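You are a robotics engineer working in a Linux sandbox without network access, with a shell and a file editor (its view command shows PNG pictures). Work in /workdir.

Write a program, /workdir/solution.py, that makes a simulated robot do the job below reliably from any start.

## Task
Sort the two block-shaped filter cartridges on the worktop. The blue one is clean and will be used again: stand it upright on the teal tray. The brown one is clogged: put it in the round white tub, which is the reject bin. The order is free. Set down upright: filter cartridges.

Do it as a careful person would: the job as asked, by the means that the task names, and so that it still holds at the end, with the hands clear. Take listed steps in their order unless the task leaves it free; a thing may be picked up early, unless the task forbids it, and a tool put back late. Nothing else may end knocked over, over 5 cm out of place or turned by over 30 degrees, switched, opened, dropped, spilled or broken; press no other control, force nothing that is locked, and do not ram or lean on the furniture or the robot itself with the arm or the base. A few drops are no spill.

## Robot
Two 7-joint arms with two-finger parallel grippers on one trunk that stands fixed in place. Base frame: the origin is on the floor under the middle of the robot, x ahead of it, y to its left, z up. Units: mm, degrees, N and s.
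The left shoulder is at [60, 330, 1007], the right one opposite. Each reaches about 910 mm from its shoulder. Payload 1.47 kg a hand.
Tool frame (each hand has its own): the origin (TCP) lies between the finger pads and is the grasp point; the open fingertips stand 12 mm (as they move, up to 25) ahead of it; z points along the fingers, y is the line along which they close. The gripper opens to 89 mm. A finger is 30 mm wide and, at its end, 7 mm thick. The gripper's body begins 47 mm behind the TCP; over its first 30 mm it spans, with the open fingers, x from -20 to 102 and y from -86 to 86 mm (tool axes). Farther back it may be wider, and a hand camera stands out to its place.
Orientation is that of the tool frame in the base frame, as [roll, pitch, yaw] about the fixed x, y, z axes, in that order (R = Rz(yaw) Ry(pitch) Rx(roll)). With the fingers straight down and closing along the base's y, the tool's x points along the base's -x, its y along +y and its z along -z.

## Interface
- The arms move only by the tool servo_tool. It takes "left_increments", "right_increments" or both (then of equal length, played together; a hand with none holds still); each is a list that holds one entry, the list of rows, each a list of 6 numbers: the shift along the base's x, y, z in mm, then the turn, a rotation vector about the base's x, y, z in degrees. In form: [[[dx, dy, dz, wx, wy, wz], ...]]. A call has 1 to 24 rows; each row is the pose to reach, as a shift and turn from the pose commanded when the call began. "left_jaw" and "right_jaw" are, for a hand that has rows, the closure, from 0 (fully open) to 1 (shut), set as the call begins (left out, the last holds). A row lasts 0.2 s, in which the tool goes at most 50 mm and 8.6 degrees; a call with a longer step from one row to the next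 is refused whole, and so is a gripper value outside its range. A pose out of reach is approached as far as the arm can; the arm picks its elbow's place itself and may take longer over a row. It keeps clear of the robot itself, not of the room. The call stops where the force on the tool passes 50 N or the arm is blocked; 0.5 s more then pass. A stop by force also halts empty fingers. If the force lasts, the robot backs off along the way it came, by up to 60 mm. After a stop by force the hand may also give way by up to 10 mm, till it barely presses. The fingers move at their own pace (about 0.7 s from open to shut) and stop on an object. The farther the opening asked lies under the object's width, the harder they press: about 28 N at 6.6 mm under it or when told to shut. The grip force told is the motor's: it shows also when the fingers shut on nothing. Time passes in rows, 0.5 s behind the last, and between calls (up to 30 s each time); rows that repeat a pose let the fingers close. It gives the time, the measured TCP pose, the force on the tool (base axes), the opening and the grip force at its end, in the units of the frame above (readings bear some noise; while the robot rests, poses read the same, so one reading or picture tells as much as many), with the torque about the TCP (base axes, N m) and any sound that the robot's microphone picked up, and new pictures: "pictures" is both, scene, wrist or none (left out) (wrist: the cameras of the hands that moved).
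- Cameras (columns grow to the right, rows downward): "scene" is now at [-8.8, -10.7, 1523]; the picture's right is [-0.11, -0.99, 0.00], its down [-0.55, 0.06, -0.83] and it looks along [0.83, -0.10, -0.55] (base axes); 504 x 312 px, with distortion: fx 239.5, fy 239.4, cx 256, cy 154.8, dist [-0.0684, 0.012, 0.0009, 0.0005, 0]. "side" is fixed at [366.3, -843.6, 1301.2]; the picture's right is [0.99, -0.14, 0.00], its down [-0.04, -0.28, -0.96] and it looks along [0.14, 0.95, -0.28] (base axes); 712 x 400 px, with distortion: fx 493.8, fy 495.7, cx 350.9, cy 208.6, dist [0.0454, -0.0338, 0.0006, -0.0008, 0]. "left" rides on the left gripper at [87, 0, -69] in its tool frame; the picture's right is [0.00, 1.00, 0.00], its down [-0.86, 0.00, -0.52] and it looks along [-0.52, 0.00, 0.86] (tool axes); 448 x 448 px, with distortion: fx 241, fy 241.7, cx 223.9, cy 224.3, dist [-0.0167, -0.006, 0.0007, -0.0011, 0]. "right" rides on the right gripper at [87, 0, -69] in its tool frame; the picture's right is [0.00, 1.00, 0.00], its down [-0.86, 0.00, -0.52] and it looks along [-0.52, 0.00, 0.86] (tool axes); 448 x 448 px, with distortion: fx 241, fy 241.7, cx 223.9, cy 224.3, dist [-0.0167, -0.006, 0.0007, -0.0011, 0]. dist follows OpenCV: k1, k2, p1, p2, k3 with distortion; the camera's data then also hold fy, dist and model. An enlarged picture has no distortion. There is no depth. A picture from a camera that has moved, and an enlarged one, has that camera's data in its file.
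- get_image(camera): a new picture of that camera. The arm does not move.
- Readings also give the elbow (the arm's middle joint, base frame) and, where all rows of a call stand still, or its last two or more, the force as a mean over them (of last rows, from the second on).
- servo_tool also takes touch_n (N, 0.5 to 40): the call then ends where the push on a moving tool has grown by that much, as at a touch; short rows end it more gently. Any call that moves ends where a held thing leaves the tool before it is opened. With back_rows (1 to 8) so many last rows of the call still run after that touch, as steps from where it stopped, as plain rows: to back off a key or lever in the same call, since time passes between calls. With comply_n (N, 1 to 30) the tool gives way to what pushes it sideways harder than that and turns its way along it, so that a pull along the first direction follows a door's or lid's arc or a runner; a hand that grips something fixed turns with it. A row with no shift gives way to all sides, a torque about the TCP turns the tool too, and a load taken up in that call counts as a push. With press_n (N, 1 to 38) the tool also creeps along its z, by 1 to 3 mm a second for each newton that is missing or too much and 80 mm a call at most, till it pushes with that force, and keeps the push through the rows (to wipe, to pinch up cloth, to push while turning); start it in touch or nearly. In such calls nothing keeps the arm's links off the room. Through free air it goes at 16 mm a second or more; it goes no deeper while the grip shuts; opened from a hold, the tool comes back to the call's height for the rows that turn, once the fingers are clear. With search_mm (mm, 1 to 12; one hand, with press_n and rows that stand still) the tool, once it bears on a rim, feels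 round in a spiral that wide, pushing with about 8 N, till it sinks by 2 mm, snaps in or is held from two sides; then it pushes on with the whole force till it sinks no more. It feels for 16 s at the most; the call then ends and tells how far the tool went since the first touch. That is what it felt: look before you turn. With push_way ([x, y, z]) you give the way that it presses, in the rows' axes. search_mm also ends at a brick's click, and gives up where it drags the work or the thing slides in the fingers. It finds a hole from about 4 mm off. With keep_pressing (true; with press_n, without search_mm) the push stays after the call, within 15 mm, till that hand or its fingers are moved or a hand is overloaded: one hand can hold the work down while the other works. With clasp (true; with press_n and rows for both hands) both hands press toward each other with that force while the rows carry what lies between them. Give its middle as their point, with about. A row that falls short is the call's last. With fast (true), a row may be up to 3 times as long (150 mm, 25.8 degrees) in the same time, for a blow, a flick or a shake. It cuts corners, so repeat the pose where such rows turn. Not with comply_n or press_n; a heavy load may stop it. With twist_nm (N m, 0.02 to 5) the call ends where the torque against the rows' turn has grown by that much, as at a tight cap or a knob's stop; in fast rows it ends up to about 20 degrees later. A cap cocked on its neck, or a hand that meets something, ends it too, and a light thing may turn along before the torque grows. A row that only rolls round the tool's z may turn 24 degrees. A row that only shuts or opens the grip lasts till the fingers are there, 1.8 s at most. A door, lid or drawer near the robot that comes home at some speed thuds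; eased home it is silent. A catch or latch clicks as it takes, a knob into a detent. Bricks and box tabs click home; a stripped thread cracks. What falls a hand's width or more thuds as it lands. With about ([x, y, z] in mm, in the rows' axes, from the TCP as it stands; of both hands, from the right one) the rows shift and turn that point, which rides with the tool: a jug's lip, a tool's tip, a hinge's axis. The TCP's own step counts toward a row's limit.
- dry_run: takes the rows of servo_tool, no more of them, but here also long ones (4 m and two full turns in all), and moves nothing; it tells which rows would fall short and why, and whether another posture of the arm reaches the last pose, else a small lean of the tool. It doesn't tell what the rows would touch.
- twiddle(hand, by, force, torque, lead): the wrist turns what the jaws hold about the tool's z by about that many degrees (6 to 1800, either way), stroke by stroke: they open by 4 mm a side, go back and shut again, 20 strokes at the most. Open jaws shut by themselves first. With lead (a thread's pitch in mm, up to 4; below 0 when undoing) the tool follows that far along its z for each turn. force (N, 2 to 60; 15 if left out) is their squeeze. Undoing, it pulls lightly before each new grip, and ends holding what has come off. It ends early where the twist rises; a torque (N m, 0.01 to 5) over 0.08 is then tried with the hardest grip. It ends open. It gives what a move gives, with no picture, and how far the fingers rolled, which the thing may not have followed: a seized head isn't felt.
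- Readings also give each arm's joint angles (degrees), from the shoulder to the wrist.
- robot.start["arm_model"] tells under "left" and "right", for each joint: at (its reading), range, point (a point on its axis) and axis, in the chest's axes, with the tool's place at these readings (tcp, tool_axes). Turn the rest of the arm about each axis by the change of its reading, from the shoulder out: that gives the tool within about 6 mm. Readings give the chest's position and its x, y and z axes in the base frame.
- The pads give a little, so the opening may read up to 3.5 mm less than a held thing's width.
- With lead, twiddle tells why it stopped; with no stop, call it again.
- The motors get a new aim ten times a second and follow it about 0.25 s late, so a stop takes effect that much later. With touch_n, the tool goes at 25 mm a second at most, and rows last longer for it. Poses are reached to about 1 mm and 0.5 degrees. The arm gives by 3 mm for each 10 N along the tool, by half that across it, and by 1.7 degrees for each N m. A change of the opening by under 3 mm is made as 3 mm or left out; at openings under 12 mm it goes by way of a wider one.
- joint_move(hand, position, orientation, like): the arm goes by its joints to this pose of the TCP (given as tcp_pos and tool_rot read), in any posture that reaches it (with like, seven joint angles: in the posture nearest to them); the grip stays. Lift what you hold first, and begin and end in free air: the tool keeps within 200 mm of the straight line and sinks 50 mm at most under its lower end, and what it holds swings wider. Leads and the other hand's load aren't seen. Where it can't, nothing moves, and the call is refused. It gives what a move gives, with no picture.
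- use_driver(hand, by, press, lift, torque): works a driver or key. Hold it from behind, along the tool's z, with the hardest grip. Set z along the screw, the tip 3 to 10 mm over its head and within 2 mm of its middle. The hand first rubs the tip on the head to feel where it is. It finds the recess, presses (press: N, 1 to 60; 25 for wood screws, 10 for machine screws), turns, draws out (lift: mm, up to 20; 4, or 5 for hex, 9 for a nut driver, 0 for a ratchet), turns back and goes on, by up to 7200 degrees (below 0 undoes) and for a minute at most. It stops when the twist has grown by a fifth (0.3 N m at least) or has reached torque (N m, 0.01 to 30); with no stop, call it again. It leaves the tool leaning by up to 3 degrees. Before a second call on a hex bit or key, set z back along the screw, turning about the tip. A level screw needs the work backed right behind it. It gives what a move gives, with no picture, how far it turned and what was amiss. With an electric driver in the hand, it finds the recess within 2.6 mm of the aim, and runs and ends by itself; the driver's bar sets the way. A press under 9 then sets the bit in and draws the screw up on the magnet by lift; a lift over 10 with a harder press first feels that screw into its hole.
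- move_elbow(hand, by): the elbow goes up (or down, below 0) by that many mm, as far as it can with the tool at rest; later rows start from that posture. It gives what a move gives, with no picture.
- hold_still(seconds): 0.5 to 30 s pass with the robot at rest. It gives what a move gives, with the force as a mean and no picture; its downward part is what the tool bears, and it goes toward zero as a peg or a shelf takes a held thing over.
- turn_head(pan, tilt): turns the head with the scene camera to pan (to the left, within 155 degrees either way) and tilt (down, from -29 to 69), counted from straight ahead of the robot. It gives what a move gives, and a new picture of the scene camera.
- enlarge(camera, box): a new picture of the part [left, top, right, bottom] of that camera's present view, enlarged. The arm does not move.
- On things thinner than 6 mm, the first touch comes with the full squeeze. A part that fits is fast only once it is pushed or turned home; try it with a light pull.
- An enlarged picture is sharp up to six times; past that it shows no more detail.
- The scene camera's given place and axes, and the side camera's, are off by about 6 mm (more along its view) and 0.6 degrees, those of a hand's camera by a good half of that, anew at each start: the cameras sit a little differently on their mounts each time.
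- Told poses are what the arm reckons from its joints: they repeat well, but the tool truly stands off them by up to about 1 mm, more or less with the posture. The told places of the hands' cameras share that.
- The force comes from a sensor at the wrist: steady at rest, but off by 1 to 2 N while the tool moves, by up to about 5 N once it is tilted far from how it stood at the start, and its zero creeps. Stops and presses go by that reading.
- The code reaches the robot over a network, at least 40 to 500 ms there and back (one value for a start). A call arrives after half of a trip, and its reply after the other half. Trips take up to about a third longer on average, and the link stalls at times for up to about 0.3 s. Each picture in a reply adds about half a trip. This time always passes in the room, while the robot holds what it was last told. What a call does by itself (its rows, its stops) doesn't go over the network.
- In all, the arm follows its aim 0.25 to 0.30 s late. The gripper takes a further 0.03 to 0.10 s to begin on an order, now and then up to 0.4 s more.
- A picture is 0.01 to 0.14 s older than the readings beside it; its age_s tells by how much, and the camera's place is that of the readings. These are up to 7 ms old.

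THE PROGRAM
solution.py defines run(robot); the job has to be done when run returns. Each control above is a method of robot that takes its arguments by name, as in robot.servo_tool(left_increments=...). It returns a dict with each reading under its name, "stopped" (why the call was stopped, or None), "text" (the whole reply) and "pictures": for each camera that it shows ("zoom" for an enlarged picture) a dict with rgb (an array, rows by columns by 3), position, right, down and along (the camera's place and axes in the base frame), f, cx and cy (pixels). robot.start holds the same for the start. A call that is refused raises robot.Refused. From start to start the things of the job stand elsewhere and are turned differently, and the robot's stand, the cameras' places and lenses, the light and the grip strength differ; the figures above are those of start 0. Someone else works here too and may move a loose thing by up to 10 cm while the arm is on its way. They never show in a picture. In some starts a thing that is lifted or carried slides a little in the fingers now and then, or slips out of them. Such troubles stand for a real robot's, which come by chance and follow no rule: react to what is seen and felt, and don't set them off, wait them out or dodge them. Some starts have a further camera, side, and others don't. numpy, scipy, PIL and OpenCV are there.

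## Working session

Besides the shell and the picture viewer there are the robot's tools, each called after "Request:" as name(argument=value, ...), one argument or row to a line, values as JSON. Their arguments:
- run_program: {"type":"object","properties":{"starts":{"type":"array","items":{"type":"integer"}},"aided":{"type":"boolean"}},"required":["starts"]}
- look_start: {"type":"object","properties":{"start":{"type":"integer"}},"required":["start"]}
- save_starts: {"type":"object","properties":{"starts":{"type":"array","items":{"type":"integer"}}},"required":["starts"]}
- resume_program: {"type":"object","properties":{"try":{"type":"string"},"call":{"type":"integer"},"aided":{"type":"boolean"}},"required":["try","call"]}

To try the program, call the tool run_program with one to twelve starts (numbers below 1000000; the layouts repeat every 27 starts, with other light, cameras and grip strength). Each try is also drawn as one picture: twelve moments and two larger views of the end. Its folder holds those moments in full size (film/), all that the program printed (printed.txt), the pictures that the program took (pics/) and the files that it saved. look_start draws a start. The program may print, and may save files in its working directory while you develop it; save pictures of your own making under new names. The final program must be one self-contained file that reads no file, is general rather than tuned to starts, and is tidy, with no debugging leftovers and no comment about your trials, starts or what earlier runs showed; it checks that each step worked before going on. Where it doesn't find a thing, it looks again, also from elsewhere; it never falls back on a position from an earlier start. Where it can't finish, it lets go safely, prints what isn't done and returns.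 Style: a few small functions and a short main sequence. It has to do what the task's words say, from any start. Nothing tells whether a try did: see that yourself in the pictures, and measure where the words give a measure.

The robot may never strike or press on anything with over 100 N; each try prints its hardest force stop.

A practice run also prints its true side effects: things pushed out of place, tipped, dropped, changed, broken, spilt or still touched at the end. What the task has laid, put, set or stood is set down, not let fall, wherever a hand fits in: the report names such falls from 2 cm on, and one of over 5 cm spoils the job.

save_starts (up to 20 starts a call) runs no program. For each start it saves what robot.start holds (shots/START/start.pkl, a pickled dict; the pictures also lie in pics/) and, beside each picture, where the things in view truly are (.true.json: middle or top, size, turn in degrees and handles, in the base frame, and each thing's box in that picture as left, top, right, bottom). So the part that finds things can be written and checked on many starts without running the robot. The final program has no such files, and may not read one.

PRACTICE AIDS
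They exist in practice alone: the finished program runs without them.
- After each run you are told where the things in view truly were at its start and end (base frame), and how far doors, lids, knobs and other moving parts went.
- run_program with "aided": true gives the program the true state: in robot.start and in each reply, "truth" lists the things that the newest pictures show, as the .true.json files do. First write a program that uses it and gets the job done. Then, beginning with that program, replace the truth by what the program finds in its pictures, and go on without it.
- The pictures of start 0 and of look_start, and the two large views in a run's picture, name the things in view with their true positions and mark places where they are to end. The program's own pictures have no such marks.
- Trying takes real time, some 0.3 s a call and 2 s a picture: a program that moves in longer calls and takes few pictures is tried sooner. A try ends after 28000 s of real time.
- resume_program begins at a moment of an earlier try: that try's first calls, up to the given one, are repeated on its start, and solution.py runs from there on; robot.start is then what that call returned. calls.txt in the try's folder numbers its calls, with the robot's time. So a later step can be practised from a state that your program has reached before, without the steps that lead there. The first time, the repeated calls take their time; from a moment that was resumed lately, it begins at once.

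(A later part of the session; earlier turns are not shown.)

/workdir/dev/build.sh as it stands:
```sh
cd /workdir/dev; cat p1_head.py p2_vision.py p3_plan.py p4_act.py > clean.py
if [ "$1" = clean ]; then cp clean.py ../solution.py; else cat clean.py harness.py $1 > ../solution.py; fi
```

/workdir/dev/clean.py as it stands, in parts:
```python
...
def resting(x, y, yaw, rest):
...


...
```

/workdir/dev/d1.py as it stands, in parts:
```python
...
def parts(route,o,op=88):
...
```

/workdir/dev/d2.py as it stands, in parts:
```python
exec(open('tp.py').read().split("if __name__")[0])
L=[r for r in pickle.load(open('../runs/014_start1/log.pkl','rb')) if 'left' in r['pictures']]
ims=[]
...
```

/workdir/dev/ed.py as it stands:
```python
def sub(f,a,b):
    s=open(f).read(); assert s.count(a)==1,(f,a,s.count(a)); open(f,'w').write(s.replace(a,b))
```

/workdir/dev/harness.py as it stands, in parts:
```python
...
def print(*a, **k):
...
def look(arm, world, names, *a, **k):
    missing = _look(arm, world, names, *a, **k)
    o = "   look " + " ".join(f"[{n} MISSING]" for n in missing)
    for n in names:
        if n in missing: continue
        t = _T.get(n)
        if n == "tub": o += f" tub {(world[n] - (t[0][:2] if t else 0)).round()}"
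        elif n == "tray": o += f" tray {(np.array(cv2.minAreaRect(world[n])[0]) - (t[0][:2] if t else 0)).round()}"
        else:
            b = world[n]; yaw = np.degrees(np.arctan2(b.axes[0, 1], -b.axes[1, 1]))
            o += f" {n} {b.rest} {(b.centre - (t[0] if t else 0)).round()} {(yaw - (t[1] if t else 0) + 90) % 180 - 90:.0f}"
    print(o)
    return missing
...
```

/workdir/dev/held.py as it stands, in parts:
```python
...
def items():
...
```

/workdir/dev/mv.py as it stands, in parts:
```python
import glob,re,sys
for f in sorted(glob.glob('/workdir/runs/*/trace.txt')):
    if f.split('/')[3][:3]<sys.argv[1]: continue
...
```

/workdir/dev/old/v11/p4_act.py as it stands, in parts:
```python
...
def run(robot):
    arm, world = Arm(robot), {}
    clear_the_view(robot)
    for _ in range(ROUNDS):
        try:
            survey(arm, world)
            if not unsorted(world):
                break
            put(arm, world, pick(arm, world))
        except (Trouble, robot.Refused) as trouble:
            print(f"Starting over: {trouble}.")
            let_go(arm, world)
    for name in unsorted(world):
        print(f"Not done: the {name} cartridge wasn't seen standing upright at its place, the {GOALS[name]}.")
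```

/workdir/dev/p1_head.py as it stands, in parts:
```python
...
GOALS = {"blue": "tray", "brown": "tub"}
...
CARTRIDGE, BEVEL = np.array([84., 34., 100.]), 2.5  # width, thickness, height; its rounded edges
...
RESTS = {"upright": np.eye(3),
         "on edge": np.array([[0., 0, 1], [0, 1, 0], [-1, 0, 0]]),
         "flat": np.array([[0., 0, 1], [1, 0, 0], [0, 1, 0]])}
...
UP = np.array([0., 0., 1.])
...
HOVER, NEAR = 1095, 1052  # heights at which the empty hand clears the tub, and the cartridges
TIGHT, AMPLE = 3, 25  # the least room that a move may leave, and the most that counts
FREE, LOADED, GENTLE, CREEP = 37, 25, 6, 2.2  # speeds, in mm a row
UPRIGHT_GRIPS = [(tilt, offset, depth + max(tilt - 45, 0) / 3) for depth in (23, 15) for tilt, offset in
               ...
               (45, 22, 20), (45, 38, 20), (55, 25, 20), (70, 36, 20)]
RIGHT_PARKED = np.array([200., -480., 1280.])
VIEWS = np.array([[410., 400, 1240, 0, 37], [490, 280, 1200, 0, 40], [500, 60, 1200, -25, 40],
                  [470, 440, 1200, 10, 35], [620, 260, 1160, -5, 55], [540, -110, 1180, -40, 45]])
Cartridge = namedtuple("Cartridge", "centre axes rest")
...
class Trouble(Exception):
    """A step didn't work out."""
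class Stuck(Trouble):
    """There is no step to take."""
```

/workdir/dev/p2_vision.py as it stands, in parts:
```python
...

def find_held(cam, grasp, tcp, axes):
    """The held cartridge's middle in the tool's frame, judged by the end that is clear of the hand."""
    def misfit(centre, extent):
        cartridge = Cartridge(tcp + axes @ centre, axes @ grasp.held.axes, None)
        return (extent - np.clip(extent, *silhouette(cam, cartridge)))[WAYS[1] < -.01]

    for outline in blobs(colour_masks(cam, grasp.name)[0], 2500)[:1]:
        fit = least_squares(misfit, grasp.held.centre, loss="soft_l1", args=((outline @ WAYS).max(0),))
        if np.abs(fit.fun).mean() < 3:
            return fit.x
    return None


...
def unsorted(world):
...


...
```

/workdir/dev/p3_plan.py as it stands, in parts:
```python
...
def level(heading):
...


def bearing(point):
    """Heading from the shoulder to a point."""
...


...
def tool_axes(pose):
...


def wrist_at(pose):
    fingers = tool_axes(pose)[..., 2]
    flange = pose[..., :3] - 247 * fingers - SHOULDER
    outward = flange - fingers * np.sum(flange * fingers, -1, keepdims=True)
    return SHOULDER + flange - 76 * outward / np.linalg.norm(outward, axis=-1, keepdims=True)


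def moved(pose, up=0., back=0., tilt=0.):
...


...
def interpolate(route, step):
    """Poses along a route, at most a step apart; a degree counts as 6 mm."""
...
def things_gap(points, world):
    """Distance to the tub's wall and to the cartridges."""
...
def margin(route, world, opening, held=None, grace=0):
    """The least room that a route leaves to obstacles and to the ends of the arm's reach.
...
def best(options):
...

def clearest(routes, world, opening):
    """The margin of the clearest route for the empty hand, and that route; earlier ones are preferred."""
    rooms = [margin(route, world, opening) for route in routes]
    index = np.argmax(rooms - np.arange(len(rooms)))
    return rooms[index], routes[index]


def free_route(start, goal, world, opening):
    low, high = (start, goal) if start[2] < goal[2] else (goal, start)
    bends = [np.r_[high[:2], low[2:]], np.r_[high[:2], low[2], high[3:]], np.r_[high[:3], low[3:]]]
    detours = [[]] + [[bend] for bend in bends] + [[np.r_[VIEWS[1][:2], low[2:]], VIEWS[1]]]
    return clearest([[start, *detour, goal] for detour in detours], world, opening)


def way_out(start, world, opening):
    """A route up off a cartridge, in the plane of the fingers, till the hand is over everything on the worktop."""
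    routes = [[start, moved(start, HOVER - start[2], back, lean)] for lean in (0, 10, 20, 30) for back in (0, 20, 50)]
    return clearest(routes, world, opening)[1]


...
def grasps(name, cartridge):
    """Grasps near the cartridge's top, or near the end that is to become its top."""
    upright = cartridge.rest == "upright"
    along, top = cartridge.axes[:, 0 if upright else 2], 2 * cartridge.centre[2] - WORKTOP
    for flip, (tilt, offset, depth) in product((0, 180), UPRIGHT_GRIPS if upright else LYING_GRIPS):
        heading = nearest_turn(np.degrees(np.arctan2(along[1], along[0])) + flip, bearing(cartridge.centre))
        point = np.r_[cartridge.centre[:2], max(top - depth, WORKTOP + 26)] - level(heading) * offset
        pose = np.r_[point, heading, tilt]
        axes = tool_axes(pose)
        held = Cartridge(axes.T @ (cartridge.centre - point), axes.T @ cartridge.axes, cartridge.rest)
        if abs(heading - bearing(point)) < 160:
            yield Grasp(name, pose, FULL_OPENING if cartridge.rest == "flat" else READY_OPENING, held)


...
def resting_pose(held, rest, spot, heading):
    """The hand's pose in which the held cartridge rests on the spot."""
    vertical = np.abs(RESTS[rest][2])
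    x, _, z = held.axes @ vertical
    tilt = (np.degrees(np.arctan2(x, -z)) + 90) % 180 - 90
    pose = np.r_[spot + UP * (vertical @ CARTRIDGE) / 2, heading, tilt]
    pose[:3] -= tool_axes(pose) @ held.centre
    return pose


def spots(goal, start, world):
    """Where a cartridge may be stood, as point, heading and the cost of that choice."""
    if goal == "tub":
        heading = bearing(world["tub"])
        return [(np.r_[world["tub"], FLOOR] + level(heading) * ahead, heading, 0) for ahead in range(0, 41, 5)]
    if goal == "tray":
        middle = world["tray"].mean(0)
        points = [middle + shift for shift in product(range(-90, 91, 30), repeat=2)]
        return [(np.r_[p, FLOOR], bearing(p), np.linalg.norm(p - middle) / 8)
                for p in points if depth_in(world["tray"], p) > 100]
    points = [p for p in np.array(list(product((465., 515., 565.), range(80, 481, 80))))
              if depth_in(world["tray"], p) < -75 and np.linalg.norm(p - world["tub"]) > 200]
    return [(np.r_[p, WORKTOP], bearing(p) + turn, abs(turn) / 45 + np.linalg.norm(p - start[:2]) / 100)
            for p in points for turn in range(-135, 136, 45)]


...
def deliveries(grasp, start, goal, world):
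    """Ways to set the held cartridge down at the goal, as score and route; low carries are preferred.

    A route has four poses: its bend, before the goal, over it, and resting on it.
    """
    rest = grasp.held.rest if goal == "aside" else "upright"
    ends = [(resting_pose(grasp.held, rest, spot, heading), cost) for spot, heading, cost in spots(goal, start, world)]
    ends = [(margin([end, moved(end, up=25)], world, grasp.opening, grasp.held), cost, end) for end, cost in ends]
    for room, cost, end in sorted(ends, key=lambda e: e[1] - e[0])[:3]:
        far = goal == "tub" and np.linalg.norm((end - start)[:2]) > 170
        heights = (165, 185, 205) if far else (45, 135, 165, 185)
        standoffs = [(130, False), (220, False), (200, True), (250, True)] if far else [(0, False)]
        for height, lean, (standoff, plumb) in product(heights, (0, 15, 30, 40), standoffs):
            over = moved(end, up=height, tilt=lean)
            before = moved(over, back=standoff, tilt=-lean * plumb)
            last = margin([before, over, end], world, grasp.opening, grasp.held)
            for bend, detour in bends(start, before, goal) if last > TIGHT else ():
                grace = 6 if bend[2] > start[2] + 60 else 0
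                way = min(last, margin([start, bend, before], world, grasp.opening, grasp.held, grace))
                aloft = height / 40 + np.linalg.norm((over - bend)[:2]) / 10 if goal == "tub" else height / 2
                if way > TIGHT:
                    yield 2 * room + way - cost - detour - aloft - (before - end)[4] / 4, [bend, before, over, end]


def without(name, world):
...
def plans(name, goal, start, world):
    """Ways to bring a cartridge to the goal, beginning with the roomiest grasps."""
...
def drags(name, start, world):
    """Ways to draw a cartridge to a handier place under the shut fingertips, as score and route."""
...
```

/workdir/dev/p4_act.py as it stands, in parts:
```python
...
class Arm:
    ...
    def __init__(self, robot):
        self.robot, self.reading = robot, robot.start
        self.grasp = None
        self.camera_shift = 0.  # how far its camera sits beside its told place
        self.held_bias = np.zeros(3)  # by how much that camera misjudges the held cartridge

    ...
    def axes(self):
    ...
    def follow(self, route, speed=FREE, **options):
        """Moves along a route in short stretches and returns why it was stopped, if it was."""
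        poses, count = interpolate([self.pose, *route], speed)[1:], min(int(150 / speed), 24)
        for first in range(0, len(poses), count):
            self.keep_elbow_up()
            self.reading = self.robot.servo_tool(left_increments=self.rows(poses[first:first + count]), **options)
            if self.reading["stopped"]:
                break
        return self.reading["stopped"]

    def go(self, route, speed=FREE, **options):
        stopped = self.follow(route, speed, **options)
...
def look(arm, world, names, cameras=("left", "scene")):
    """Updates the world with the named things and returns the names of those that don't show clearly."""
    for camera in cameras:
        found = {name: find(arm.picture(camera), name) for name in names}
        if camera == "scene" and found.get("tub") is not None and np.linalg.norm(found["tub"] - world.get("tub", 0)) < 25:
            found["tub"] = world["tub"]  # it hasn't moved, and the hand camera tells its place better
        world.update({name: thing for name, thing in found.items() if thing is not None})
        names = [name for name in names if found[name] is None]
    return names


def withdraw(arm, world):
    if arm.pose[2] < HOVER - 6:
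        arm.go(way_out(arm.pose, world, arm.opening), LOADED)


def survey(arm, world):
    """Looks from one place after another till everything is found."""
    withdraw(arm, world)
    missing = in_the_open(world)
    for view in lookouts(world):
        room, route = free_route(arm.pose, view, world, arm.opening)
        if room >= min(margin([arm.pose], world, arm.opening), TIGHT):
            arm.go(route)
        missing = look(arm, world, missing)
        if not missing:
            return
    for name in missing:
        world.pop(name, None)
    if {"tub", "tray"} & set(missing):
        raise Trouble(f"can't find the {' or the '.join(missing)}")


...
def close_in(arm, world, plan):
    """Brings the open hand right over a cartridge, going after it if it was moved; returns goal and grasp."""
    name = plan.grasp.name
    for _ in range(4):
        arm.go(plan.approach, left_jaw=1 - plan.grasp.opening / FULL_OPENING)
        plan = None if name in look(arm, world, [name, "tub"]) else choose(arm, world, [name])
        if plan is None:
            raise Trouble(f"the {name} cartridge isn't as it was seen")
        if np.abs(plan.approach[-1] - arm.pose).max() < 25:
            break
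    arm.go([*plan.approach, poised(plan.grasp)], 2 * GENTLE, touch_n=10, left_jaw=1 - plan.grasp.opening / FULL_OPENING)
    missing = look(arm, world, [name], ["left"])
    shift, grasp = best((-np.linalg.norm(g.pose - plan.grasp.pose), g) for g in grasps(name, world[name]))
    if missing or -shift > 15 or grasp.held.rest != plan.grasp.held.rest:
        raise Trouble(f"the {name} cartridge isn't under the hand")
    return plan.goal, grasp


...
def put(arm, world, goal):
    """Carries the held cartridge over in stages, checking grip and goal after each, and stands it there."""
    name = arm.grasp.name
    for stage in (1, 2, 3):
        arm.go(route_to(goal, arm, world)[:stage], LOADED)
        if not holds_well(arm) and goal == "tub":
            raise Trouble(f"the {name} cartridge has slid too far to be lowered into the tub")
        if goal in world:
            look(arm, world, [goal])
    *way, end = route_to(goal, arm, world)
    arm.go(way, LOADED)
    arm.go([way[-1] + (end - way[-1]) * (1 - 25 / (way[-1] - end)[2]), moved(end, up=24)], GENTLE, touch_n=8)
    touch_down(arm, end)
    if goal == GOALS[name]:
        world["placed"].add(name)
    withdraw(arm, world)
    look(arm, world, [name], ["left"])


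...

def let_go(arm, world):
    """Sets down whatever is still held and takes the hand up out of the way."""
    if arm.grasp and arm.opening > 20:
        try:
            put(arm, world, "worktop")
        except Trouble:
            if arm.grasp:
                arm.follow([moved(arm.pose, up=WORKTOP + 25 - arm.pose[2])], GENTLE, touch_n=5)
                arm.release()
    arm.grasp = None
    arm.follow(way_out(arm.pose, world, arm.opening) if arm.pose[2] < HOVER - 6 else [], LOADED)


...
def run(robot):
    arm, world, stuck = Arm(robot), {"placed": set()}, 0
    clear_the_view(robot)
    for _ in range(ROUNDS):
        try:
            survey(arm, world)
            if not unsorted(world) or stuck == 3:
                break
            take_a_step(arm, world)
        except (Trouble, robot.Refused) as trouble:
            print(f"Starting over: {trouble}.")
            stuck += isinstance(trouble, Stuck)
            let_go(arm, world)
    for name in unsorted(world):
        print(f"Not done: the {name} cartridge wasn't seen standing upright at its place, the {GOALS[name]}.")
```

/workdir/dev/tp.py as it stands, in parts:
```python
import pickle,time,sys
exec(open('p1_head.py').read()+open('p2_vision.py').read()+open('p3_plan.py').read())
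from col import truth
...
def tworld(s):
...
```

```bash
cd /workdir/dev; mkdir -p old/v12; cp p?_*.py old/v12/; cat > e1.py <<'EOF'
from ed import sub
sub('p3_plan.py','''    detours = [[]] + [[bend] for bend in bends] + [[np.r_[VIEWS[1][:2], low[2:]], VIEWS[1]]]
''','''    detours = [[]] + [[bend] for bend in bends] + [[np.r_[VIEWS[1][:2], low[2:]], VIEWS[1]]]
    detours.append([np.r_[TURNING_PLACE, start[2:]], np.r_[TURNING_PLACE, goal[2:]]])
''')
sub('p1_head.py','''RIGHT_PARKED =''','''TURNING_PLACE = (360, 280)  # in front of the wall cupboards, where the hand has room to swing round
RIGHT_PARKED =''')
sub('p3_plan.py','''    vertical = np.abs(RESTS[rest][2])
    x, _, z = held.axes @ vertical
    tilt = (np.degrees(np.arctan2(x, -z)) + 90) % 180 - 90
    pose = np.r_[spot + UP * (vertical @ CARTRIDGE) / 2, heading, tilt]
''','''    x, _, z = held.axes @ RESTS[rest][2]
    pose = np.r_[spot + UP * (np.abs(RESTS[rest][2]) @ CARTRIDGE) / 2, heading, np.degrees(np.arctan2(x, -z))]
''')
EOF
python3 e1.py
cat > cov.py <<'EOF'
exec(open('tp.py').read().split("if __name__")[0])
from multiprocessing import Pool
def sample(i):
    rng=np.random.default_rng(i); s=i%27; w=tworld(s); n=['blue','brown'][(i//27)%2]
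    goal=w['tub'] if n=='brown' else w['tray'].mean(0); a=w[n].centre[:2]
    while True:
        p=a+(goal-a)*rng.random()**1.5+rng.normal(0,90 if n=='brown' else 60,2)
        rest=rng.choice(['flat','on edge'],p=[.65,.35]); c=resting(*p,rng.uniform(0,180)+180*(i//54%2),rest)
        o={k:v for k,v in w.items() if k!=n}
        if n=='brown': del o['blue']
        P=c.centre+np.array(list(product((-.5,0,.5),repeat=3)))*CARTRIDGE@c.axes.T
        if things_gap(P,o).min()>.5 and np.linalg.norm(p-w['tub'])>110 and 370<p[0]<880 and -330<p[1]<600 and p.sum()<1200: break
    o[n]=c; o['placed']=set(); return s,n,o
def after(P):
    e=P.delivery[-1]; a=tool_axes(e); h=P.grasp.held; c=e[:3]+a@h.centre; ax=a@h.axes
    rest=h.rest if P.goal=='aside' else 'upright'; v=ax[:,0 if rest=='upright' else 2]
    r=resting(c[0],c[1],0,rest); v0=r.axes[:,0 if rest=='upright' else 2]
    return resting(c[0],c[1],np.degrees(np.arctan2(v[1],v[0])-np.arctan2(v0[1],v0[0])),rest)
def job(i):
    s,n,w=sample(i); c0=w[n]; seq=''; ex=[]
    for step in range(7):
        for g in (GOALS[n],'worktop','aside'):
            P=best(islice(plans(n,g,VIEWS[0],w),4))
            if P: break
        if not P and n=='blue' and 'brown' in w: del w['brown']; continue
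        if not P:
            D=best(drags(n,VIEWS[0],w)) if 'drags' in globals() else None
            if D: w[n]=w[n]._replace(centre=w[n].centre+(D[1][-1]-D[1][-2])[:3]); seq+='d'; continue
            seq+='X'; break
        seq+=g[0]
        o=without(n,w); out=way_out(P.delivery[-1],o,P.grasp.opening); m1=margin(out,o,P.grasp.opening)
        w[n]=after(P)
        m2=free_route(out[-1],VIEWS[0],w,P.grasp.opening)[0]
        if min(m1,m2)<TIGHT: ex.append((g,P.delivery[-1].round().tolist(),round(m1),round(m2)))
        if g==GOALS[n]: break
    return i,n,str(c0.rest),seq,c0.centre[:2].round().tolist(),round(np.degrees(np.arctan2(c0.axes[1,2],c0.axes[0,2]))),round(np.linalg.norm(c0.centre[:2]-w['tub'])),ex
if __name__=='__main__':
    from collections import Counter
    R=Pool().map(job,range(int(sys.argv[1]) if sys.argv[1:] else 216),chunksize=2)
    pickle.dump(R,open('cov.pkl','wb'))
    for n in GOALS: print(n,Counter(r[3] for r in R if r[1]==n))
    print(*[r for r in R if not r[3].endswith('t') or r[-1]][:40],sep='\n')
EOF
export OMP_NUM_THREADS=1; time timeout 570 python3 cov.py 108
```

```text
blue Counter({'t': 22, 'wt': 18, 'at': 9, 'awt': 2, 'aaaaaaa': 2, 'aat': 1})
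brown Counter({'wt': 35, 'aaaaaaa': 7, 'dwt': 6, 'awt': 3, 'daaaaaa': 2, 'dawt': 1})
(0, 'blue', 'flat', 'wt', [602.0, 126.0], 146, 273, [('worktop', [465.0, 329.0, 972.0, 89.0, -60.0], 16, -13)])
(12, 'blue', 'flat', 'wt', [533.0, 316.0], 63, 162, [('worktop', [474.0, 402.0, 982.0, 10.0, -45.0], 1, 25)])
(27, 'brown', 'flat', 'awt', [677.0, 410.0], 170, 126, [('worktop', [474.0, 402.0, 982.0, 10.0, -45.0], 1, 25)])
(32, 'brown', 'on edge', 'aaaaaaa', [587.0, 485.0], 74, 230, [])
(34, 'brown', 'flat', 'aaaaaaa', [608.0, 283.0], 3, 139, [])
(42, 'brown', 'on edge', 'aaaaaaa', [541.0, 333.0], 17, 172, [])
(44, 'brown', 'on edge', 'aaaaaaa', [563.0, 293.0], 29, 177, [])
(49, 'brown', 'flat', 'aaaaaaa', [517.0, -35.0], 20, 388, [])
(52, 'brown', 'flat', 'wt', [664.0, 56.0], 99, 228, [('worktop', [474.0, 238.0, 972.0, -13.0, -60.0], 16, -2)])
(56, 'blue', 'on edge', 'aaaaaaa', [618.0, 161.0], -82, 259, [])
(58, 'blue', 'flat', 't', [590.0, 226.0], -28, 212, [('tray', [726.0, 57.0, 964.0, -22.0, 90.0], 4, 0)])
(73, 'blue', 'on edge', 'wt', [595.0, 160.0], -140, 172, [('worktop', [487.0, 319.0, 972.0, -1.0, -60.0], 16, -4)])
(75, 'blue', 'on edge', 'aaaaaaa', [604.0, 404.0], -12, 306, [])
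(79, 'blue', 'flat', 'wt', [686.0, -68.0], -164, 305, [('worktop', [474.0, 82.0, 982.0, 13.0, -45.0], 9, 1)])
(81, 'brown', 'flat', 'wt', [647.0, 210.0], -100, 181, [('worktop', [474.0, 238.0, 982.0, -13.0, -45.0], 2, 25)])
(83, 'brown', 'flat', 'wt', [486.0, 243.0], -118, 311, [('worktop', [473.0, 163.0, 992.0, 22.0, -60.0], 25, 3)])
(84, 'brown', 'flat', 'aaaaaaa', [645.0, 58.0], -48, 206, [])
(96, 'brown', 'on edge', 'wt', [528.0, 335.0], -138, 185, [('worktop', [466.0, 342.0, 992.0, 89.0, -60.0], 25, -15)])
(97, 'brown', 'flat', 'daaaaaa', [720.0, 93.0], -56, 164, [])
(102, 'brown', 'on edge', 'wt', [562.0, 208.0], -136, 238, [('worktop', [487.0, 319.0, 982.0, -1.0, -45.0], -3, 25)])
(103, 'brown', 'on edge', 'aaaaaaa', [501.0, 183.0], -26, 335, [])
(104, 'brown', 'flat', 'daaaaaa', [863.0, 229.0], -32, 213, [])
real	2m7.370s
user	4m8.992s
sys	0m0.102s
```

```bash
cd /workdir/dev; cat > d4.py <<'EOF'
exec(open('d1.py').read().split("if __name__=='__main__':\n  for s,p")[0])
for s,p in ((0,[465,329,972,89,-60]),(52%27,[474,238,972,-13,-60]),(73%27,[487,319,972,-1,-60]),(102%27,[487,319,982,-1,-45]),(58%27,[726,57,964,-22,90])):
    w=tworld(s); del w['blue'],w['brown']; p=np.array(p,float); out=way_out(p,w,88); print(p,out[-1],parts(out,w)); p=out[-1]; g=VIEWS[0]
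    for T in ((360,280),(360,200),(400,200),(420,280),(320,200)):
        print('   ',T,parts([p,np.r_[T,p[2:]]],w),'|',parts([np.r_[T,p[2:]],np.r_[T,g[2:]]],w),'|',parts([np.r_[T,g[2:]],g],w))
EOF
OMP_NUM_THREADS=1 python3 d4.py
```

```text
[465. 329. 972.  89. -60.] [ 465.  329. 1095.   89.  -60.] F16(26,[467. 446. 938.]) T117 R405-448
    (360, 280) F-22(30,[ 292.  507. 1198.]) T139 R349-448 | F-22(30,[ 292.  507. 1198.]) T229 R349-487 | F94(19,[ 367.  435. 1281.]) T303 R398-414
    (360, 200) F14(30,[ 327.  471. 1197.]) T139 R315-448 | F54(30,[ 295.  431. 1191.]) T237 R315-494 | F95(21,[ 364.  418. 1298.]) T303 R402-414
    (400, 200) F31(30,[ 346.  455. 1197.]) T139 R346-448 | F56(30,[ 334.  429. 1194.]) T201 R346-516 | F95(21,[ 366.  418. 1298.]) T303 R408-423
    (420, 280) F36(30,[ 351.  505. 1201.]) T139 R391-448 | F16(29,[ 467.  460. 1301.]) T174 R391-522 | F95(21,[ 367.  418. 1298.]) T295 R411-415
    (320, 200) F1(30,[ 316.  484. 1197.]) T139 R286-448 | F52(30,[ 257.  433. 1188.]) T275 R286-476 | F93(19,[ 366.  435. 1281.]) T303 R397-414
[474. 238. 972. -13. -60.] [ 425.  249. 1095.  -13.  -60.] F16(30,[ 596.  207. 1284.]) T24 R614-620
    (360, 280) F16(30,[ 596.  207. 1284.]) T155 R554-616 | F-1(29,[ 531.  248. 1318.]) T194 R398-554 | F94(19,[ 367.  435. 1281.]) T386 R398-414
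    (360, 200) F16(30,[ 591.  207. 1284.]) T155 R570-616 | F-5(30,[ 523.  203. 1305.]) T194 R412-570 | F95(21,[ 364.  418. 1298.]) T383 R402-414
    (400, 200) F16(30,[ 596.  207. 1284.]) T155 R605-616 | F-25(30,[ 544.  198. 1325.]) T170 R423-605 | F95(21,[ 366.  418. 1298.]) T367 R408-423
    (420, 280) F16(30,[ 596.  207. 1284.]) T155 R605-616 | F-34(29,[ 564.  256. 1352.]) T159 R415-605 | F95(21,[ 367.  418. 1298.]) T354 R411-415
    (320, 200) F16(30,[ 590.  207. 1284.]) T155 R536-616 | F17(30,[ 500.  212. 1286.]) T222 R405-536 | F93(19,[ 366.  435. 1281.]) T386 R397-414
[487. 319. 972.  -1. -60.] [ 437.  320. 1095.   -1.  -60.] F16(30,[ 613.  319. 1284.]) T17 R617-622
    (360, 280) F16(30,[ 613.  319. 1284.]) T120 R552-619 | F-3(29,[ 533.  278. 1319.]) T156 R398-552 | F94(19,[ 367.  435. 1281.]) T325 R398-414
    (360, 200) F16(30,[ 613.  319. 1284.]) T120 R557-619 | F-3(29,[ 533.  198. 1319.]) T144 R412-557 | F95(21,[ 364.  418. 1298.]) T318 R402-414
    (400, 200) F16(30,[ 613.  319. 1284.]) T110 R593-619 | F-24(29,[ 554.  198. 1342.]) T115 R423-593 | F95(21,[ 366.  418. 1298.]) T300 R408-423
    (420, 280) F16(30,[ 613.  319. 1284.]) T116 R605-619 | F-35(29,[ 569.  278. 1348.]) T115 R415-605 | F95(21,[ 367.  418. 1298.]) T289 R411-415
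    (320, 200) F16(30,[ 613.  319. 1284.]) T120 R522-619 | F19(29,[ 511.  197. 1295.]) T164 R405-522 | F93(19,[ 366.  435. 1281.]) T325 R397-414
[487. 319. 982.  -1. -45.] [ 437.  320. 1095.   -1.  -15.] F-6(29,[ 536.  318. 1321.]) T93 R505-585
    (360, 280) F25(29,[ 505.  319. 1348.]) T187 R454-505 | F102(29,[ 428.  279. 1348.]) T235 R398-454 | F94(19,[ 367.  435. 1281.]) T352 R398-414
    (360, 200) F25(29,[ 505.  319. 1348.]) T187 R466-505 | F102(29,[ 428.  199. 1348.]) T219 R412-466 | F95(21,[ 364.  418. 1298.]) T345 R402-414
    (400, 200) F25(29,[ 505.  319. 1348.]) T179 R492-505 | F62(29,[ 468.  199. 1348.]) T184 R423-492 | F95(21,[ 366.  418. 1298.]) T324 R408-423
    (420, 280) F25(29,[ 505.  319. 1348.]) T184 R495-505 | F42(29,[ 488.  279. 1348.]) T184 R415-495 | F95(21,[ 367.  418. 1298.]) T314 R411-415
    (320, 200) F25(29,[ 505.  319. 1348.]) T187 R441-505 | F136(26,[ 414.  199. 1201.]) T256 R405-441 | F93(19,[ 366.  435. 1281.]) T352 R397-414
[726.  57. 964. -22.  90.] [ 726.   57. 1095.  -22.  100.] F4(11,[635.  85. 918.]) T116 R473-479
    (360, 280) F62(30,[ 115.  307. 1017.]) T100 R61-479 | F62(30,[ 115.  307. 1017.]) T224 R61-398 | F94(19,[ 367.  435. 1281.]) T262 R398-414
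    (360, 200) F25(30,[154. 305. 980.]) T113 R101-479 | F25(30,[154. 305. 980.]) T249 R85-412 | F95(21,[ 364.  418. 1298.]) T262 R402-414
    (400, 200) F25(30,[178. 267. 980.]) T111 R137-479 | F25(30,[178. 267. 980.]) T213 R122-423 | F95(21,[ 366.  418. 1298.]) T261 R408-423
    (420, 280) F76(30,[ 170.  302. 1031.]) T91 R117-479 | F76(30,[ 171.  303. 1031.]) T167 R117-415 | F95(21,[ 367.  418. 1298.]) T255 R411-415
    (320, 200) F34(30,[120. 325. 989.]) T115 R63-479 | F34(30,[120. 325. 989.]) T285 R50-405 | F93(19,[ 366.  435. 1281.]) T262 R397-414
```

```bash
cd /workdir/dev; cat > e2.py <<'EOF'
from ed import sub
sub('p3_plan.py','''    detours.append([np.r_[TURNING_PLACE, start[2:]], np.r_[TURNING_PLACE, goal[2:]]])
''','''    detours.append([np.r_[TURNING_PLACE, low[2], pose[3:]] for pose in (start, goal)])
''')
sub('p1_head.py','TURNING_PLACE = (360, 280)','TURNING_PLACE = (370, 200)')
sub('p3_plan.py','''    routes = [[start, moved(start, HOVER - start[2], back, lean)] for lean in (0, 10, 20, 30) for back in (0, 20, 50)]
''','''    routes = [[start, moved(start, HOVER - start[2], back, lean)]
              for lean, back in product((0, 10, 20, 30, -15), (0, 20, 50))]
''')
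sub('p3_plan.py','''    ends = [(margin([end, moved(end, up=25)], world, grasp.opening, grasp.held), cost, end) for end, cost in ends]
''','''    ends = [(margin([end, moved(end, up=25)], world, grasp.opening, grasp.held), cost + averted(grasp.held, end), end)
            for end, cost in ends if abs(end[4]) < 85]
''')
sub('p3_plan.py','''def spots(goal, start, world):''','''def averted(held, pose):
    """The cost of laying a cartridge with its top away from the robot, where it is hard to stand up."""
    return 30 * (tool_axes(pose) @ held.axes[:, 2]) @ level(bearing(pose))


def spots(goal, start, world):''')
EOF
python3 e2.py; export OMP_NUM_THREADS=1; time timeout 570 python3 cov.py 216
```

```text
blue Counter({'wt': 33, 'at': 30, 't': 30, 'awt': 6, 'aawt': 4, 'dt': 1, 'aaaaaaa': 1, 'ddwt': 1, 'dat': 1, 'dX': 1})
brown Counter({'wt': 69, 'awt': 20, 'dwt': 10, 'dawt': 5, 'X': 3, 'aawt': 1})
(1, 'blue', 'on edge', 'at', [592.0, 313.0], 56, 167, [('aside', [572.0, 230.0, 974.0, 125.0, 30.0], -10, -10)])
(7, 'blue', 'flat', 'at', [545.0, 96.0], 54, 188, [('aside', [518.0, 68.0, 936.0, 106.0, 30.0], -9, -9)])
(8, 'blue', 'flat', 'awt', [379.0, 457.0], 146, 336, [('worktop', [463.0, 409.0, 992.0, 100.0, -60.0], 25, -8)])
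(25, 'blue', 'flat', 'at', [669.0, 251.0], 0, 190, [('aside', [575.0, 247.0, 936.0, -145.0, 30.0], -10, -10)])
(30, 'brown', 'flat', 'wt', [629.0, 377.0], 106, 189, [('worktop', [473.0, 476.0, 992.0, -25.0, -60.0], 25, 2)])
(40, 'brown', 'flat', 'wt', [583.0, 193.0], 124, 215, [('worktop', [473.0, 157.0, 982.0, -23.0, -45.0], 10, 2)])
(44, 'brown', 'on edge', 'awt', [563.0, 293.0], 29, 177, [('aside', [572.0, 230.0, 974.0, 125.0, 30.0], -10, -10)])
(52, 'brown', 'flat', 'wt', [664.0, 56.0], 99, 228, [('worktop', [474.0, 238.0, 972.0, -13.0, -60.0], 16, -2)])
(56, 'blue', 'on edge', 'aawt', [618.0, 161.0], -82, 259, [('aside', [572.0, 230.0, 974.0, 125.0, 30.0], -10, -10)])
(61, 'blue', 'on edge', 'awt', [496.0, 243.0], -102, 221, [('aside', [542.0, 346.0, 974.0, -136.0, 45.0], 3, 3)])
(67, 'blue', 'flat', 'aawt', [559.0, 332.0], -16, 227, [('worktop', [473.0, 476.0, 992.0, -25.0, -60.0], 25, 2)])
(73, 'blue', 'on edge', 'wt', [595.0, 160.0], -140, 172, [('worktop', [487.0, 319.0, 972.0, -1.0, -60.0], 16, -1)])
(75, 'blue', 'on edge', 'at', [604.0, 404.0], -12, 306, [('aside', [575.0, 393.0, 974.0, 143.0, 30.0], -10, -10)])
(81, 'brown', 'flat', 'wt', [647.0, 210.0], -100, 181, [('worktop', [474.0, 238.0, 982.0, -13.0, -45.0], 16, -2)])
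(97, 'brown', 'flat', 'dawt', [720.0, 93.0], -56, 164, [('aside', [576.0, 165.0, 936.0, -154.0, 30.0], -16, -16)])
(102, 'brown', 'on edge', 'wt', [562.0, 208.0], -136, 238, [('worktop', [487.0, 319.0, 982.0, -1.0, -45.0], 16, -1)])
(110, 'blue', 'flat', 'aaaaaaa', [597.0, 14.0], 43, 397, [('aside', [569.0, 162.0, 936.0, -154.0, 15.0], -18, -18)])
(121, 'blue', 'flat', 'aawt', [630.0, -6.0], 5, 322, [('aside', [567.0, 75.0, 936.0, 109.0, 15.0], -19, -19)])
(141, 'brown', 'flat', 'wt', [652.0, 299.0], 140, 157, [('worktop', [474.0, 320.0, 982.0, -1.0, -45.0], 16, -1)])
(146, 'brown', 'flat', 'wt', [556.0, 440.0], 149, 159, [('worktop', [463.0, 409.0, 992.0, 100.0, -60.0], 25, -8)])
(151, 'brown', 'on edge', 'wt', [608.0, 110.0], 85, 245, [('worktop', [486.0, 235.0, 982.0, -13.0, -45.0], 16, -2)])
(159, 'brown', 'flat', 'wt', [649.0, 203.0], 178, 208, [('worktop', [474.0, 238.0, 982.0, -13.0, -45.0], 16, -2)])
(168, 'blue', 'on edge', 'awt', [588.0, 228.0], -72, 189, [('aside', [546.0, 378.0, 974.0, 144.0, 45.0], 3, 3)])
(169, 'blue', 'flat', 'dX', [572.0, -132.0], -127, 347, [])
(176, 'blue', 'on edge', 'at', [622.0, -86.0], -32, 475, [('aside', [526.0, 165.0, 974.0, -155.0, 30.0], 1, 1)])
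(183, 'blue', 'flat', 'at', [661.0, -136.0], -41, 331, [('aside', [570.0, 149.0, 936.0, 116.0, 30.0], -16, -16)])
(186, 'blue', 'on edge', 'at', [557.0, 228.0], -70, 304, [('aside', [575.0, 247.0, 974.0, -145.0, 30.0], -10, -10)])
(189, 'brown', 'on edge', 'wt', [603.0, 371.0], -155, 179, [('worktop', [487.0, 319.0, 982.0, -1.0, -45.0], 16, -1)])
(191, 'brown', 'flat', 'X', [674.0, 316.0], -78, 111, [])
(192, 'brown', 'flat', 'X', [791.0, 363.0], -117, 135, [])
(195, 'brown', 'flat', 'wt', [560.0, 168.0], -113, 216, [('worktop', [474.0, 238.0, 982.0, -13.0, -45.0], 16, -2)])
(200, 'brown', 'flat', 'wt', [519.0, 195.0], -77, 245, [('worktop', [473.0, 157.0, 982.0, -23.0, -45.0], 10, 2)])
(203, 'brown', 'flat', 'X', [544.0, 432.0], -123, 116, [])
(208, 'brown', 'flat', 'awt', [613.0, 47.0], -13, 201, [('aside', [567.0, 75.0, 936.0, 109.0, 15.0], -19, -19)])
(210, 'brown', 'flat', 'wt', [617.0, 180.0], -177, 179, [('worktop', [473.0, 157.0, 982.0, -23.0, -45.0], 10, 2)])
(212, 'brown', 'flat', 'aawt', [802.0, 98.0], -45, 267, [('aside', [570.0, 149.0, 936.0, 116.0, 30.0], -16, -16)])
(213, 'brown', 'flat', 'wt', [594.0, 92.0], -109, 268, [('worktop', [473.0, 157.0, 982.0, -23.0, -45.0], 10, 2)])
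real	2m27.938s
user	4m53.245s
sys	0m0.060s
```

```bash
cd /workdir/dev; cat > e3.py <<'EOF'
from ed import sub
sub('p3_plan.py','''    detours.append([np.r_[TURNING_PLACE, low[2], pose[3:]] for pose in (start, goal)])
''','''    detours += [[np.r_[place, low[2], pose[3:]] for pose in (start, goal)] for place in TURNING_PLACES]
''')
sub('p1_head.py','TURNING_PLACE = (370, 200)  # in front of the wall cupboards, where the hand has room to swing round','TURNING_PLACES = [(330, 200), (430, 200)]  # in front of the wall cupboards, where the hand can swing round')
sub('p3_plan.py','''    rooms = [margin(route, world, opening) for route in routes]
    index = np.argmax(rooms - np.arange(len(rooms)))
    return rooms[index], routes[index]
''','''    rooms = []
    while len(rooms) < len(routes) and AMPLE not in rooms:
        rooms.append(margin(routes[len(rooms)], world, opening))
    index = np.argmax(rooms - np.arange(len(rooms)) / 2)
    return rooms[index], routes[index]
''')
sub('p3_plan.py','''            last = margin([before, over, end], world, grasp.opening, grasp.held)
''','''            last = margin([before, over, end], world, grasp.opening, grasp.held)
''')
sub('p3_plan.py','''    for room, cost, end in sorted(ends, key=lambda e: e[1] - e[0])[:3]:
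''','''    ranked = (e for e in sorted(ends, key=lambda e: e[1] - e[0]) if e[0] > 0)
    for room, cost, end in islice((e for e in ranked if way_out(e[2], world, grasp.opening)[0] > TIGHT), 3):
''')
sub('p3_plan.py','''    return clearest(routes, world, opening)[1]
''','''    return clearest(routes, world, opening)
''')
sub('p3_plan.py','''    """A route up off a cartridge, in the plane of the fingers, till the hand is over everything on the worktop."""''','''    """Margin and route up off a cartridge, in the plane of the fingers, till the hand is over everything."""''')
sub('p4_act.py','arm.go(way_out(arm.pose, world, arm.opening), LOADED)','arm.go(way_out(arm.pose, world, arm.opening)[1], LOADED)')
sub('p4_act.py','arm.follow(way_out(arm.pose, world, arm.opening) if','arm.follow(way_out(arm.pose, world, arm.opening)[1] if')
sub('cov.py','out=way_out(P.delivery[-1],o,P.grasp.opening);','out=way_out(P.delivery[-1],o,P.grasp.opening)[1];')
EOF
python3 e3.py; export OMP_NUM_THREADS=1; time timeout 570 python3 cov.py 216
```

```text
blue Counter({'at': 34, 'wt': 33, 't': 30, 'awt': 5, 'aawt': 2, 'dt': 1, 'ddwt': 1, 'dat': 1, 'dX': 1})
brown Counter({'wt': 69, 'awt': 21, 'dwt': 10, 'dawt': 5, 'X': 3})
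(169, 'blue', 'flat', 'dX', [572.0, -132.0], -127, 347, [])
(191, 'brown', 'flat', 'X', [674.0, 316.0], -78, 111, [])
(192, 'brown', 'flat', 'X', [791.0, 363.0], -117, 135, [])
(203, 'brown', 'flat', 'X', [544.0, 432.0], -123, 116, [])
real	1m46.170s
user	3m30.185s
sys	0m0.100s
```

```bash
cd /workdir/dev; python3 - <<'EOF'
import pickle
L=pickle.load(open('../runs/014_start1/log.pkl','rb'))
for r in L:
    for t in r.get('truth') or []:
        if 'cartridge' in t['name'] and t['tilt']>50: print(t); break
    else: continue
    break
EOF
grep -H -A2 "left the tool" ../runs/0{08,09,10,11,12,13,14}_*/trace.txt | grep -vE "Starting|--$" | sed -e 's/ J .*o / o /; s/stopped in row \([0-9]*\).*/row \1/; s/..\/runs\///; s/\/trace.txt//' | cut -c1-120 | head -70
```

```text
{'name': 'clogged filter cartridge', 'centre': [392.0, 353.0, 952.0], 'size': [84.0, 34.0, 100.0], 'yaw': 108.0, 'tilt': 90, 'foot_top_z': [910.0, 994.0]}
008_start6:  121.2 servo [ 576  221 1172] o 0.0 17.9 row 5
008_start6-      TRUTH brown ([664.0, 108.0, 951.0], -140.0, 89)
008_start6-  122.5 servo [ 560  239 1172] o 0.0 18.1 
008_start6-      TRUTH brown ([652.0, 101.0, 927.0], -134.0, 90)
008_start8:  51.3 servo [ 534  337 1177] o 0.0 20.5 row 1
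008_start8-      TRUTH brown ([577.0, 391.0, 955.0], -136.0, 90)
008_start8-      TRUTH tub ([722.0, 452.0, 980.0], 87.0, 0)
008_start8-  52.6 servo [ 519  316 1177] o 0.0 20.6 
008_start8-      TRUTH brown ([577.0, 393.0, 952.0], -48.0, 90)
008_start8:  81.4 servo [ 458  252 1035] o 0.0 20.4 row 6
008_start8-      TRUTH blue ([441.0, 286.0, 927.0], -161.0, 90)
008_start8-  82.7 servo [ 432  248 1095] o 0.0 21.1 
008_start8-  84.2 servo [ 403  347 1184] o 0.0 21.5 
009_start24:  102.2 servo [ 483   55 1112] o 0.0 22.3 row 4
009_start24-      TRUTH brown ([559.0, 22.0, 939.0], -126.0, 84)
009_start24-  103.3 servo [ 461   43 1113] o 0.0 22.5 
009_start24-  104.6 servo [ 442  172 1158] o 0.0 22.0 
009_start6:  200.8 servo [ 546  226 1177] o 0.0 16.3 row 6
009_start6-      TRUTH brown ([599.0, 45.0, 954.0], -147.0, 88)
009_start6-  202.2 servo [ 536  249 1176] o 0.0 16.2 
009_start6-      TRUTH brown ([592.0, 48.0, 952.0], -23.0, 90)
009_start6:  241.9 servo [ 516   90 1027] o 0.0 16.9 row 5
009_start6-      TRUTH brown ([490.0, 132.0, 927.0], -102.0, 90)
009_start6-  243.5 servo [ 491   96 1095] o 0.0 16.7 
009_start6-  245.2 servo [ 458  217 1153] o 0.0 17.3 
009_start6:  270.9 servo [460 137 972] o 0.0 17.2 row 1
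009_start6-      TRUTH brown ([476.0, 107.0, 927.0], -103.0, 90)
009_start6-  273.1 servo [460 137 972] o 88.9 0.0 
009_start8:  96.2 servo [ 431  273 1068] o 0.0 22.7 row 6
009_start8-      TRUTH blue ([442.0, 330.0, 960.0], -140.0, 0)
009_start8-  97.6 move_ [ 432  274 1068] o 0.0 23.1 
009_start8-  98.9 servo [ 407  268 1095] o 0.0 22.9 
010_start1:  47.8 servo [ 498  390 1153] o 0.0 19.4 row 5
010_start1-      TRUTH blue ([557.0, 514.0, 953.0], 56.0, 90)
010_start1-      TRUTH tub ([704.0, 439.0, 980.0], -7.0, 0)
010_start1-  49.4 servo [ 454  394 1196] o 0.0 20.3 
010_start1-  50.8 servo [ 410  400 1240] o 0.0 19.9 
010_start7:  60.0 servo [ 568  -24 1092] o 0.0 18.3 row 6
010_start7-      TRUTH blue ([573.0, -11.0, 960.0], -175.0, 0)
010_start7-  61.5 servo [ 520  106 1138] o 0.0 18.5 
010_start7-  63.0 servo [ 471  237 1182] o 0.0 18.4 
011_start1:  98.2 servo [ 502  313 1156] o 0.0 20.8 row 6
011_start1-      TRUTH blue ([474.0, 481.0, 960.0], 55.0, 0)
011_start1-      TRUTH brown ([434.0, 397.0, 973.0], 156.0, 60)
014_start1:  86.8 servo [ 504  379 1036] o 0.0 22.7 row 5
014_start1-      TRUTH blue ([508.0, 430.0, 928.0], 37.0, 89)
014_start1-  88.3 servo [ 503  379 1095] o 0.0 22.8 
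014_start1-      TRUTH blue ([508.0, 431.0, 927.0], 37.0, 90)
014_start45:  208.1 servo [ 443  177 1060] o 0.0 19.9 row 6
014_start45-      TRUTH blue ([407.0, 196.0, 961.0], 5.0, 3)
014_start45-  209.3 servo [ 442  177 1095] o 0.0 21.0 
014_start45-      TRUTH blue ([406.0, 197.0, 960.0], 6.0, 0)
014_start52:  110.8 servo [ 635  230 1089] o 2.3 2.8 row 4
014_start52-      TRUTH brown ([652.0, 149.0, 929.0], -164.0, 89)
014_start52-  113.1 servo [ 634  230 1090] o 44.1 0.0 
```

```bash
cd /workdir/dev; export OMP_NUM_THREADS=1; time python3 tl.py
```

```text
0:bl 1036 b1030 L-0 91+250 m9| 1:br 1036 b1030 L0 102+200 m9| 2:br 1036 b1030 L-0 158+250 m9| 3:bl 1036 b1030 L-0 71+200 m9| 4:bl 1036 b1030 L0 220+200 m9| 5:bl 1036 b1030 L0 69+200 m9| 6:br 1036 b1156 L-0 5+272 m9| 7:br 1036 b1030 L0 113+200 m9| 8:br 1036 b1030 L0 110+200 m9| 9:br 1036 b1030 L-0 264+200 m11| 10:br 1028 b1176 L0 53+253 m25| 11:bl 1036 b1030 L0 263+200 m9| 12:br 1036 b1030 L0 175+200 m16| 13:br 1036 b1030 L-0 73+250 m9| 14:bl 1036 b1030 L0 121+200 m19| 15:bl 1044 b1030 L0 202+200 m9| 16:bl 1036 b1030 L30 49+220 m9| 17:bl 1036 b1038 L-0 116+200 m10| 18:br 1036 b1030 L0 156+200 m9| 19:br 1036 b1030 L-0 149+250 m9| 20:br 1036 b1156 L0 3+261 m9| 21:bl 1036 b1030 L40 187+220 m16| 22:bl 1036 b1030 L30 131+220 m10| 23:bl 1036 b1030 L-0 300+250 m15| 24:bl 1036 b1038 L30 219+220 m8| 25:bl 1036 b1030 L30 356+220 m6| 26:br 1036 b1030 L0 166+200 m13| 
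real	1m26.106s
user	1m26.060s
sys	0m0.032s
```

```bash
cd /workdir/dev; cat > e4.py <<'EOF'
from ed import sub
import re
sub('p1_head.py','FREE, LOADED, GENTLE, CREEP = 37, 25, 6, 2.2  # speeds, in mm a row','FREE, BRISK, SLOW, GENTLE, CREEP = 37, 25, 12, 6, 2.2  # speeds, in mm a row')
s=open('p4_act.py').read()
s=s.replace('2 * GENTLE','SLOW').replace('[:stage], LOADED','[:stage], SLOW').replace('arm.go(way, LOADED)','arm.go(way, SLOW)').replace('LOADED','BRISK')
open('p4_act.py','w').write(s)
sub('p4_act.py','''        self.grasp = None
        self.camera_shift''','''        self.grasp = None
        self.last_known = {}  # each cartridge as it was last seen or held
        self.camera_shift''')
sub('p4_act.py','''        poses, count = interpolate([self.pose, *route], speed)[1:], min(int(150 / speed), 24)
        for first in range(0, len(poses), count):
''','''        poses, count = interpolate([self.pose, *route], speed), min(int(150 / speed), 24)
        for first in range(1, len(poses), count):
''')
sub('p4_act.py','''                break
        return self.reading["stopped"]
''','''                break
        if self.grasp:
            row = np.abs(poses - self.pose).sum(1).argmin() - 3  # a slip is felt about three rows late
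            self.last_known[self.grasp.name] = carried(self.grasp.held, poses[max(row, 0)])
        return self.reading["stopped"]
''')
sub('p4_act.py','''        world.update({name: thing for name, thing in found.items() if thing is not None})
''','''        for name in (name for name in GOALS if found.get(name)):
            found[name] = arm.last_known[name] = keep_top(found[name], arm.last_known.get(name, found[name]))
        world.update({name: thing for name, thing in found.items() if thing is not None})
''')
sub('p2_vision.py','''def find_held(cam''','''def keep_top(cartridge, earlier):
    """Both ends look alike, so a lying cartridge's top is the end it was before, or the one it toppled toward."""
    hint = 200 * earlier.axes[:, 2] + cartridge.centre - earlier.centre
    if cartridge.rest == "upright" or cartridge.axes[:, 2] @ hint >= 0:
        return cartridge
    return cartridge._replace(axes=np.diag([-1, -1, 1]) @ cartridge.axes)


def find_held(cam''')
sub('p3_plan.py','''def wrist_at(pose):''','''def carried(held, pose):
    """The held cartridge in the base frame."""
    return Cartridge(pose[:3] + tool_axes(pose) @ held.centre, tool_axes(pose) @ held.axes, held.rest)


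def wrist_at(pose):''')
sub('p3_plan.py','''    return 30 * (tool_axes(pose) @ held.axes[:, 2]) @ level(bearing(pose))''','''    return 30 * carried(held, pose).axes[:, 2] @ level(bearing(pose))''')
sub('p4_act.py','''        raise Trouble(f"can't find the''','''        raise Stuck(f"can't find the''')
sub('p4_act.py','''            if not unsorted(world) or stuck == 3:
                break
''','''            if not unsorted(world):
                break
''')
sub('p4_act.py','''            stuck += isinstance(trouble, Stuck)
            let_go(arm, world)
''','''            let_go(arm, world)
            stuck += isinstance(trouble, Stuck)
            if stuck == 3:
                break
''')
sub('p3_plan.py','''    """Grasps near the cartridge's top, or near the end that is to become its top."""''','''    """Grasps near a standing cartridge's top, or along a lying one."""''')
sub('harness.py','''            o += f" {n} {b.rest}''','''            if b.rest != "upright": o += f" top{np.degrees(np.arctan2(b.axes[1, 2], b.axes[0, 2])):.0f}"
            o += f" {n} {b.rest}''')
EOF
python3 e4.py; sh build.sh; python3 -c "import ast;ast.parse(open('/workdir/solution.py').read())"; grep -n "SLOW\|BRISK" p4_act.py
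```

```text
103:        arm.go(way_out(arm.pose, world, arm.opening)[1], BRISK)
144:    arm.go([*plan.approach, poised(plan.grasp)], SLOW, touch_n=10, left_jaw=1 - plan.grasp.opening / FULL_OPENING)
205:    arm.go([lifted(grasp)], SLOW)
223:        arm.go(route_to(goal, arm, world)[:stage], SLOW)
229:    arm.go(way, SLOW)
250:    arm.go([*approach, drawn_up(pose, pose[2] + 25)], SLOW, touch_n=10, left_jaw=1)
266:    arm.follow(way_out(arm.pose, world, arm.opening)[1] if arm.pose[2] < HOVER - 6 else [], BRISK)
```

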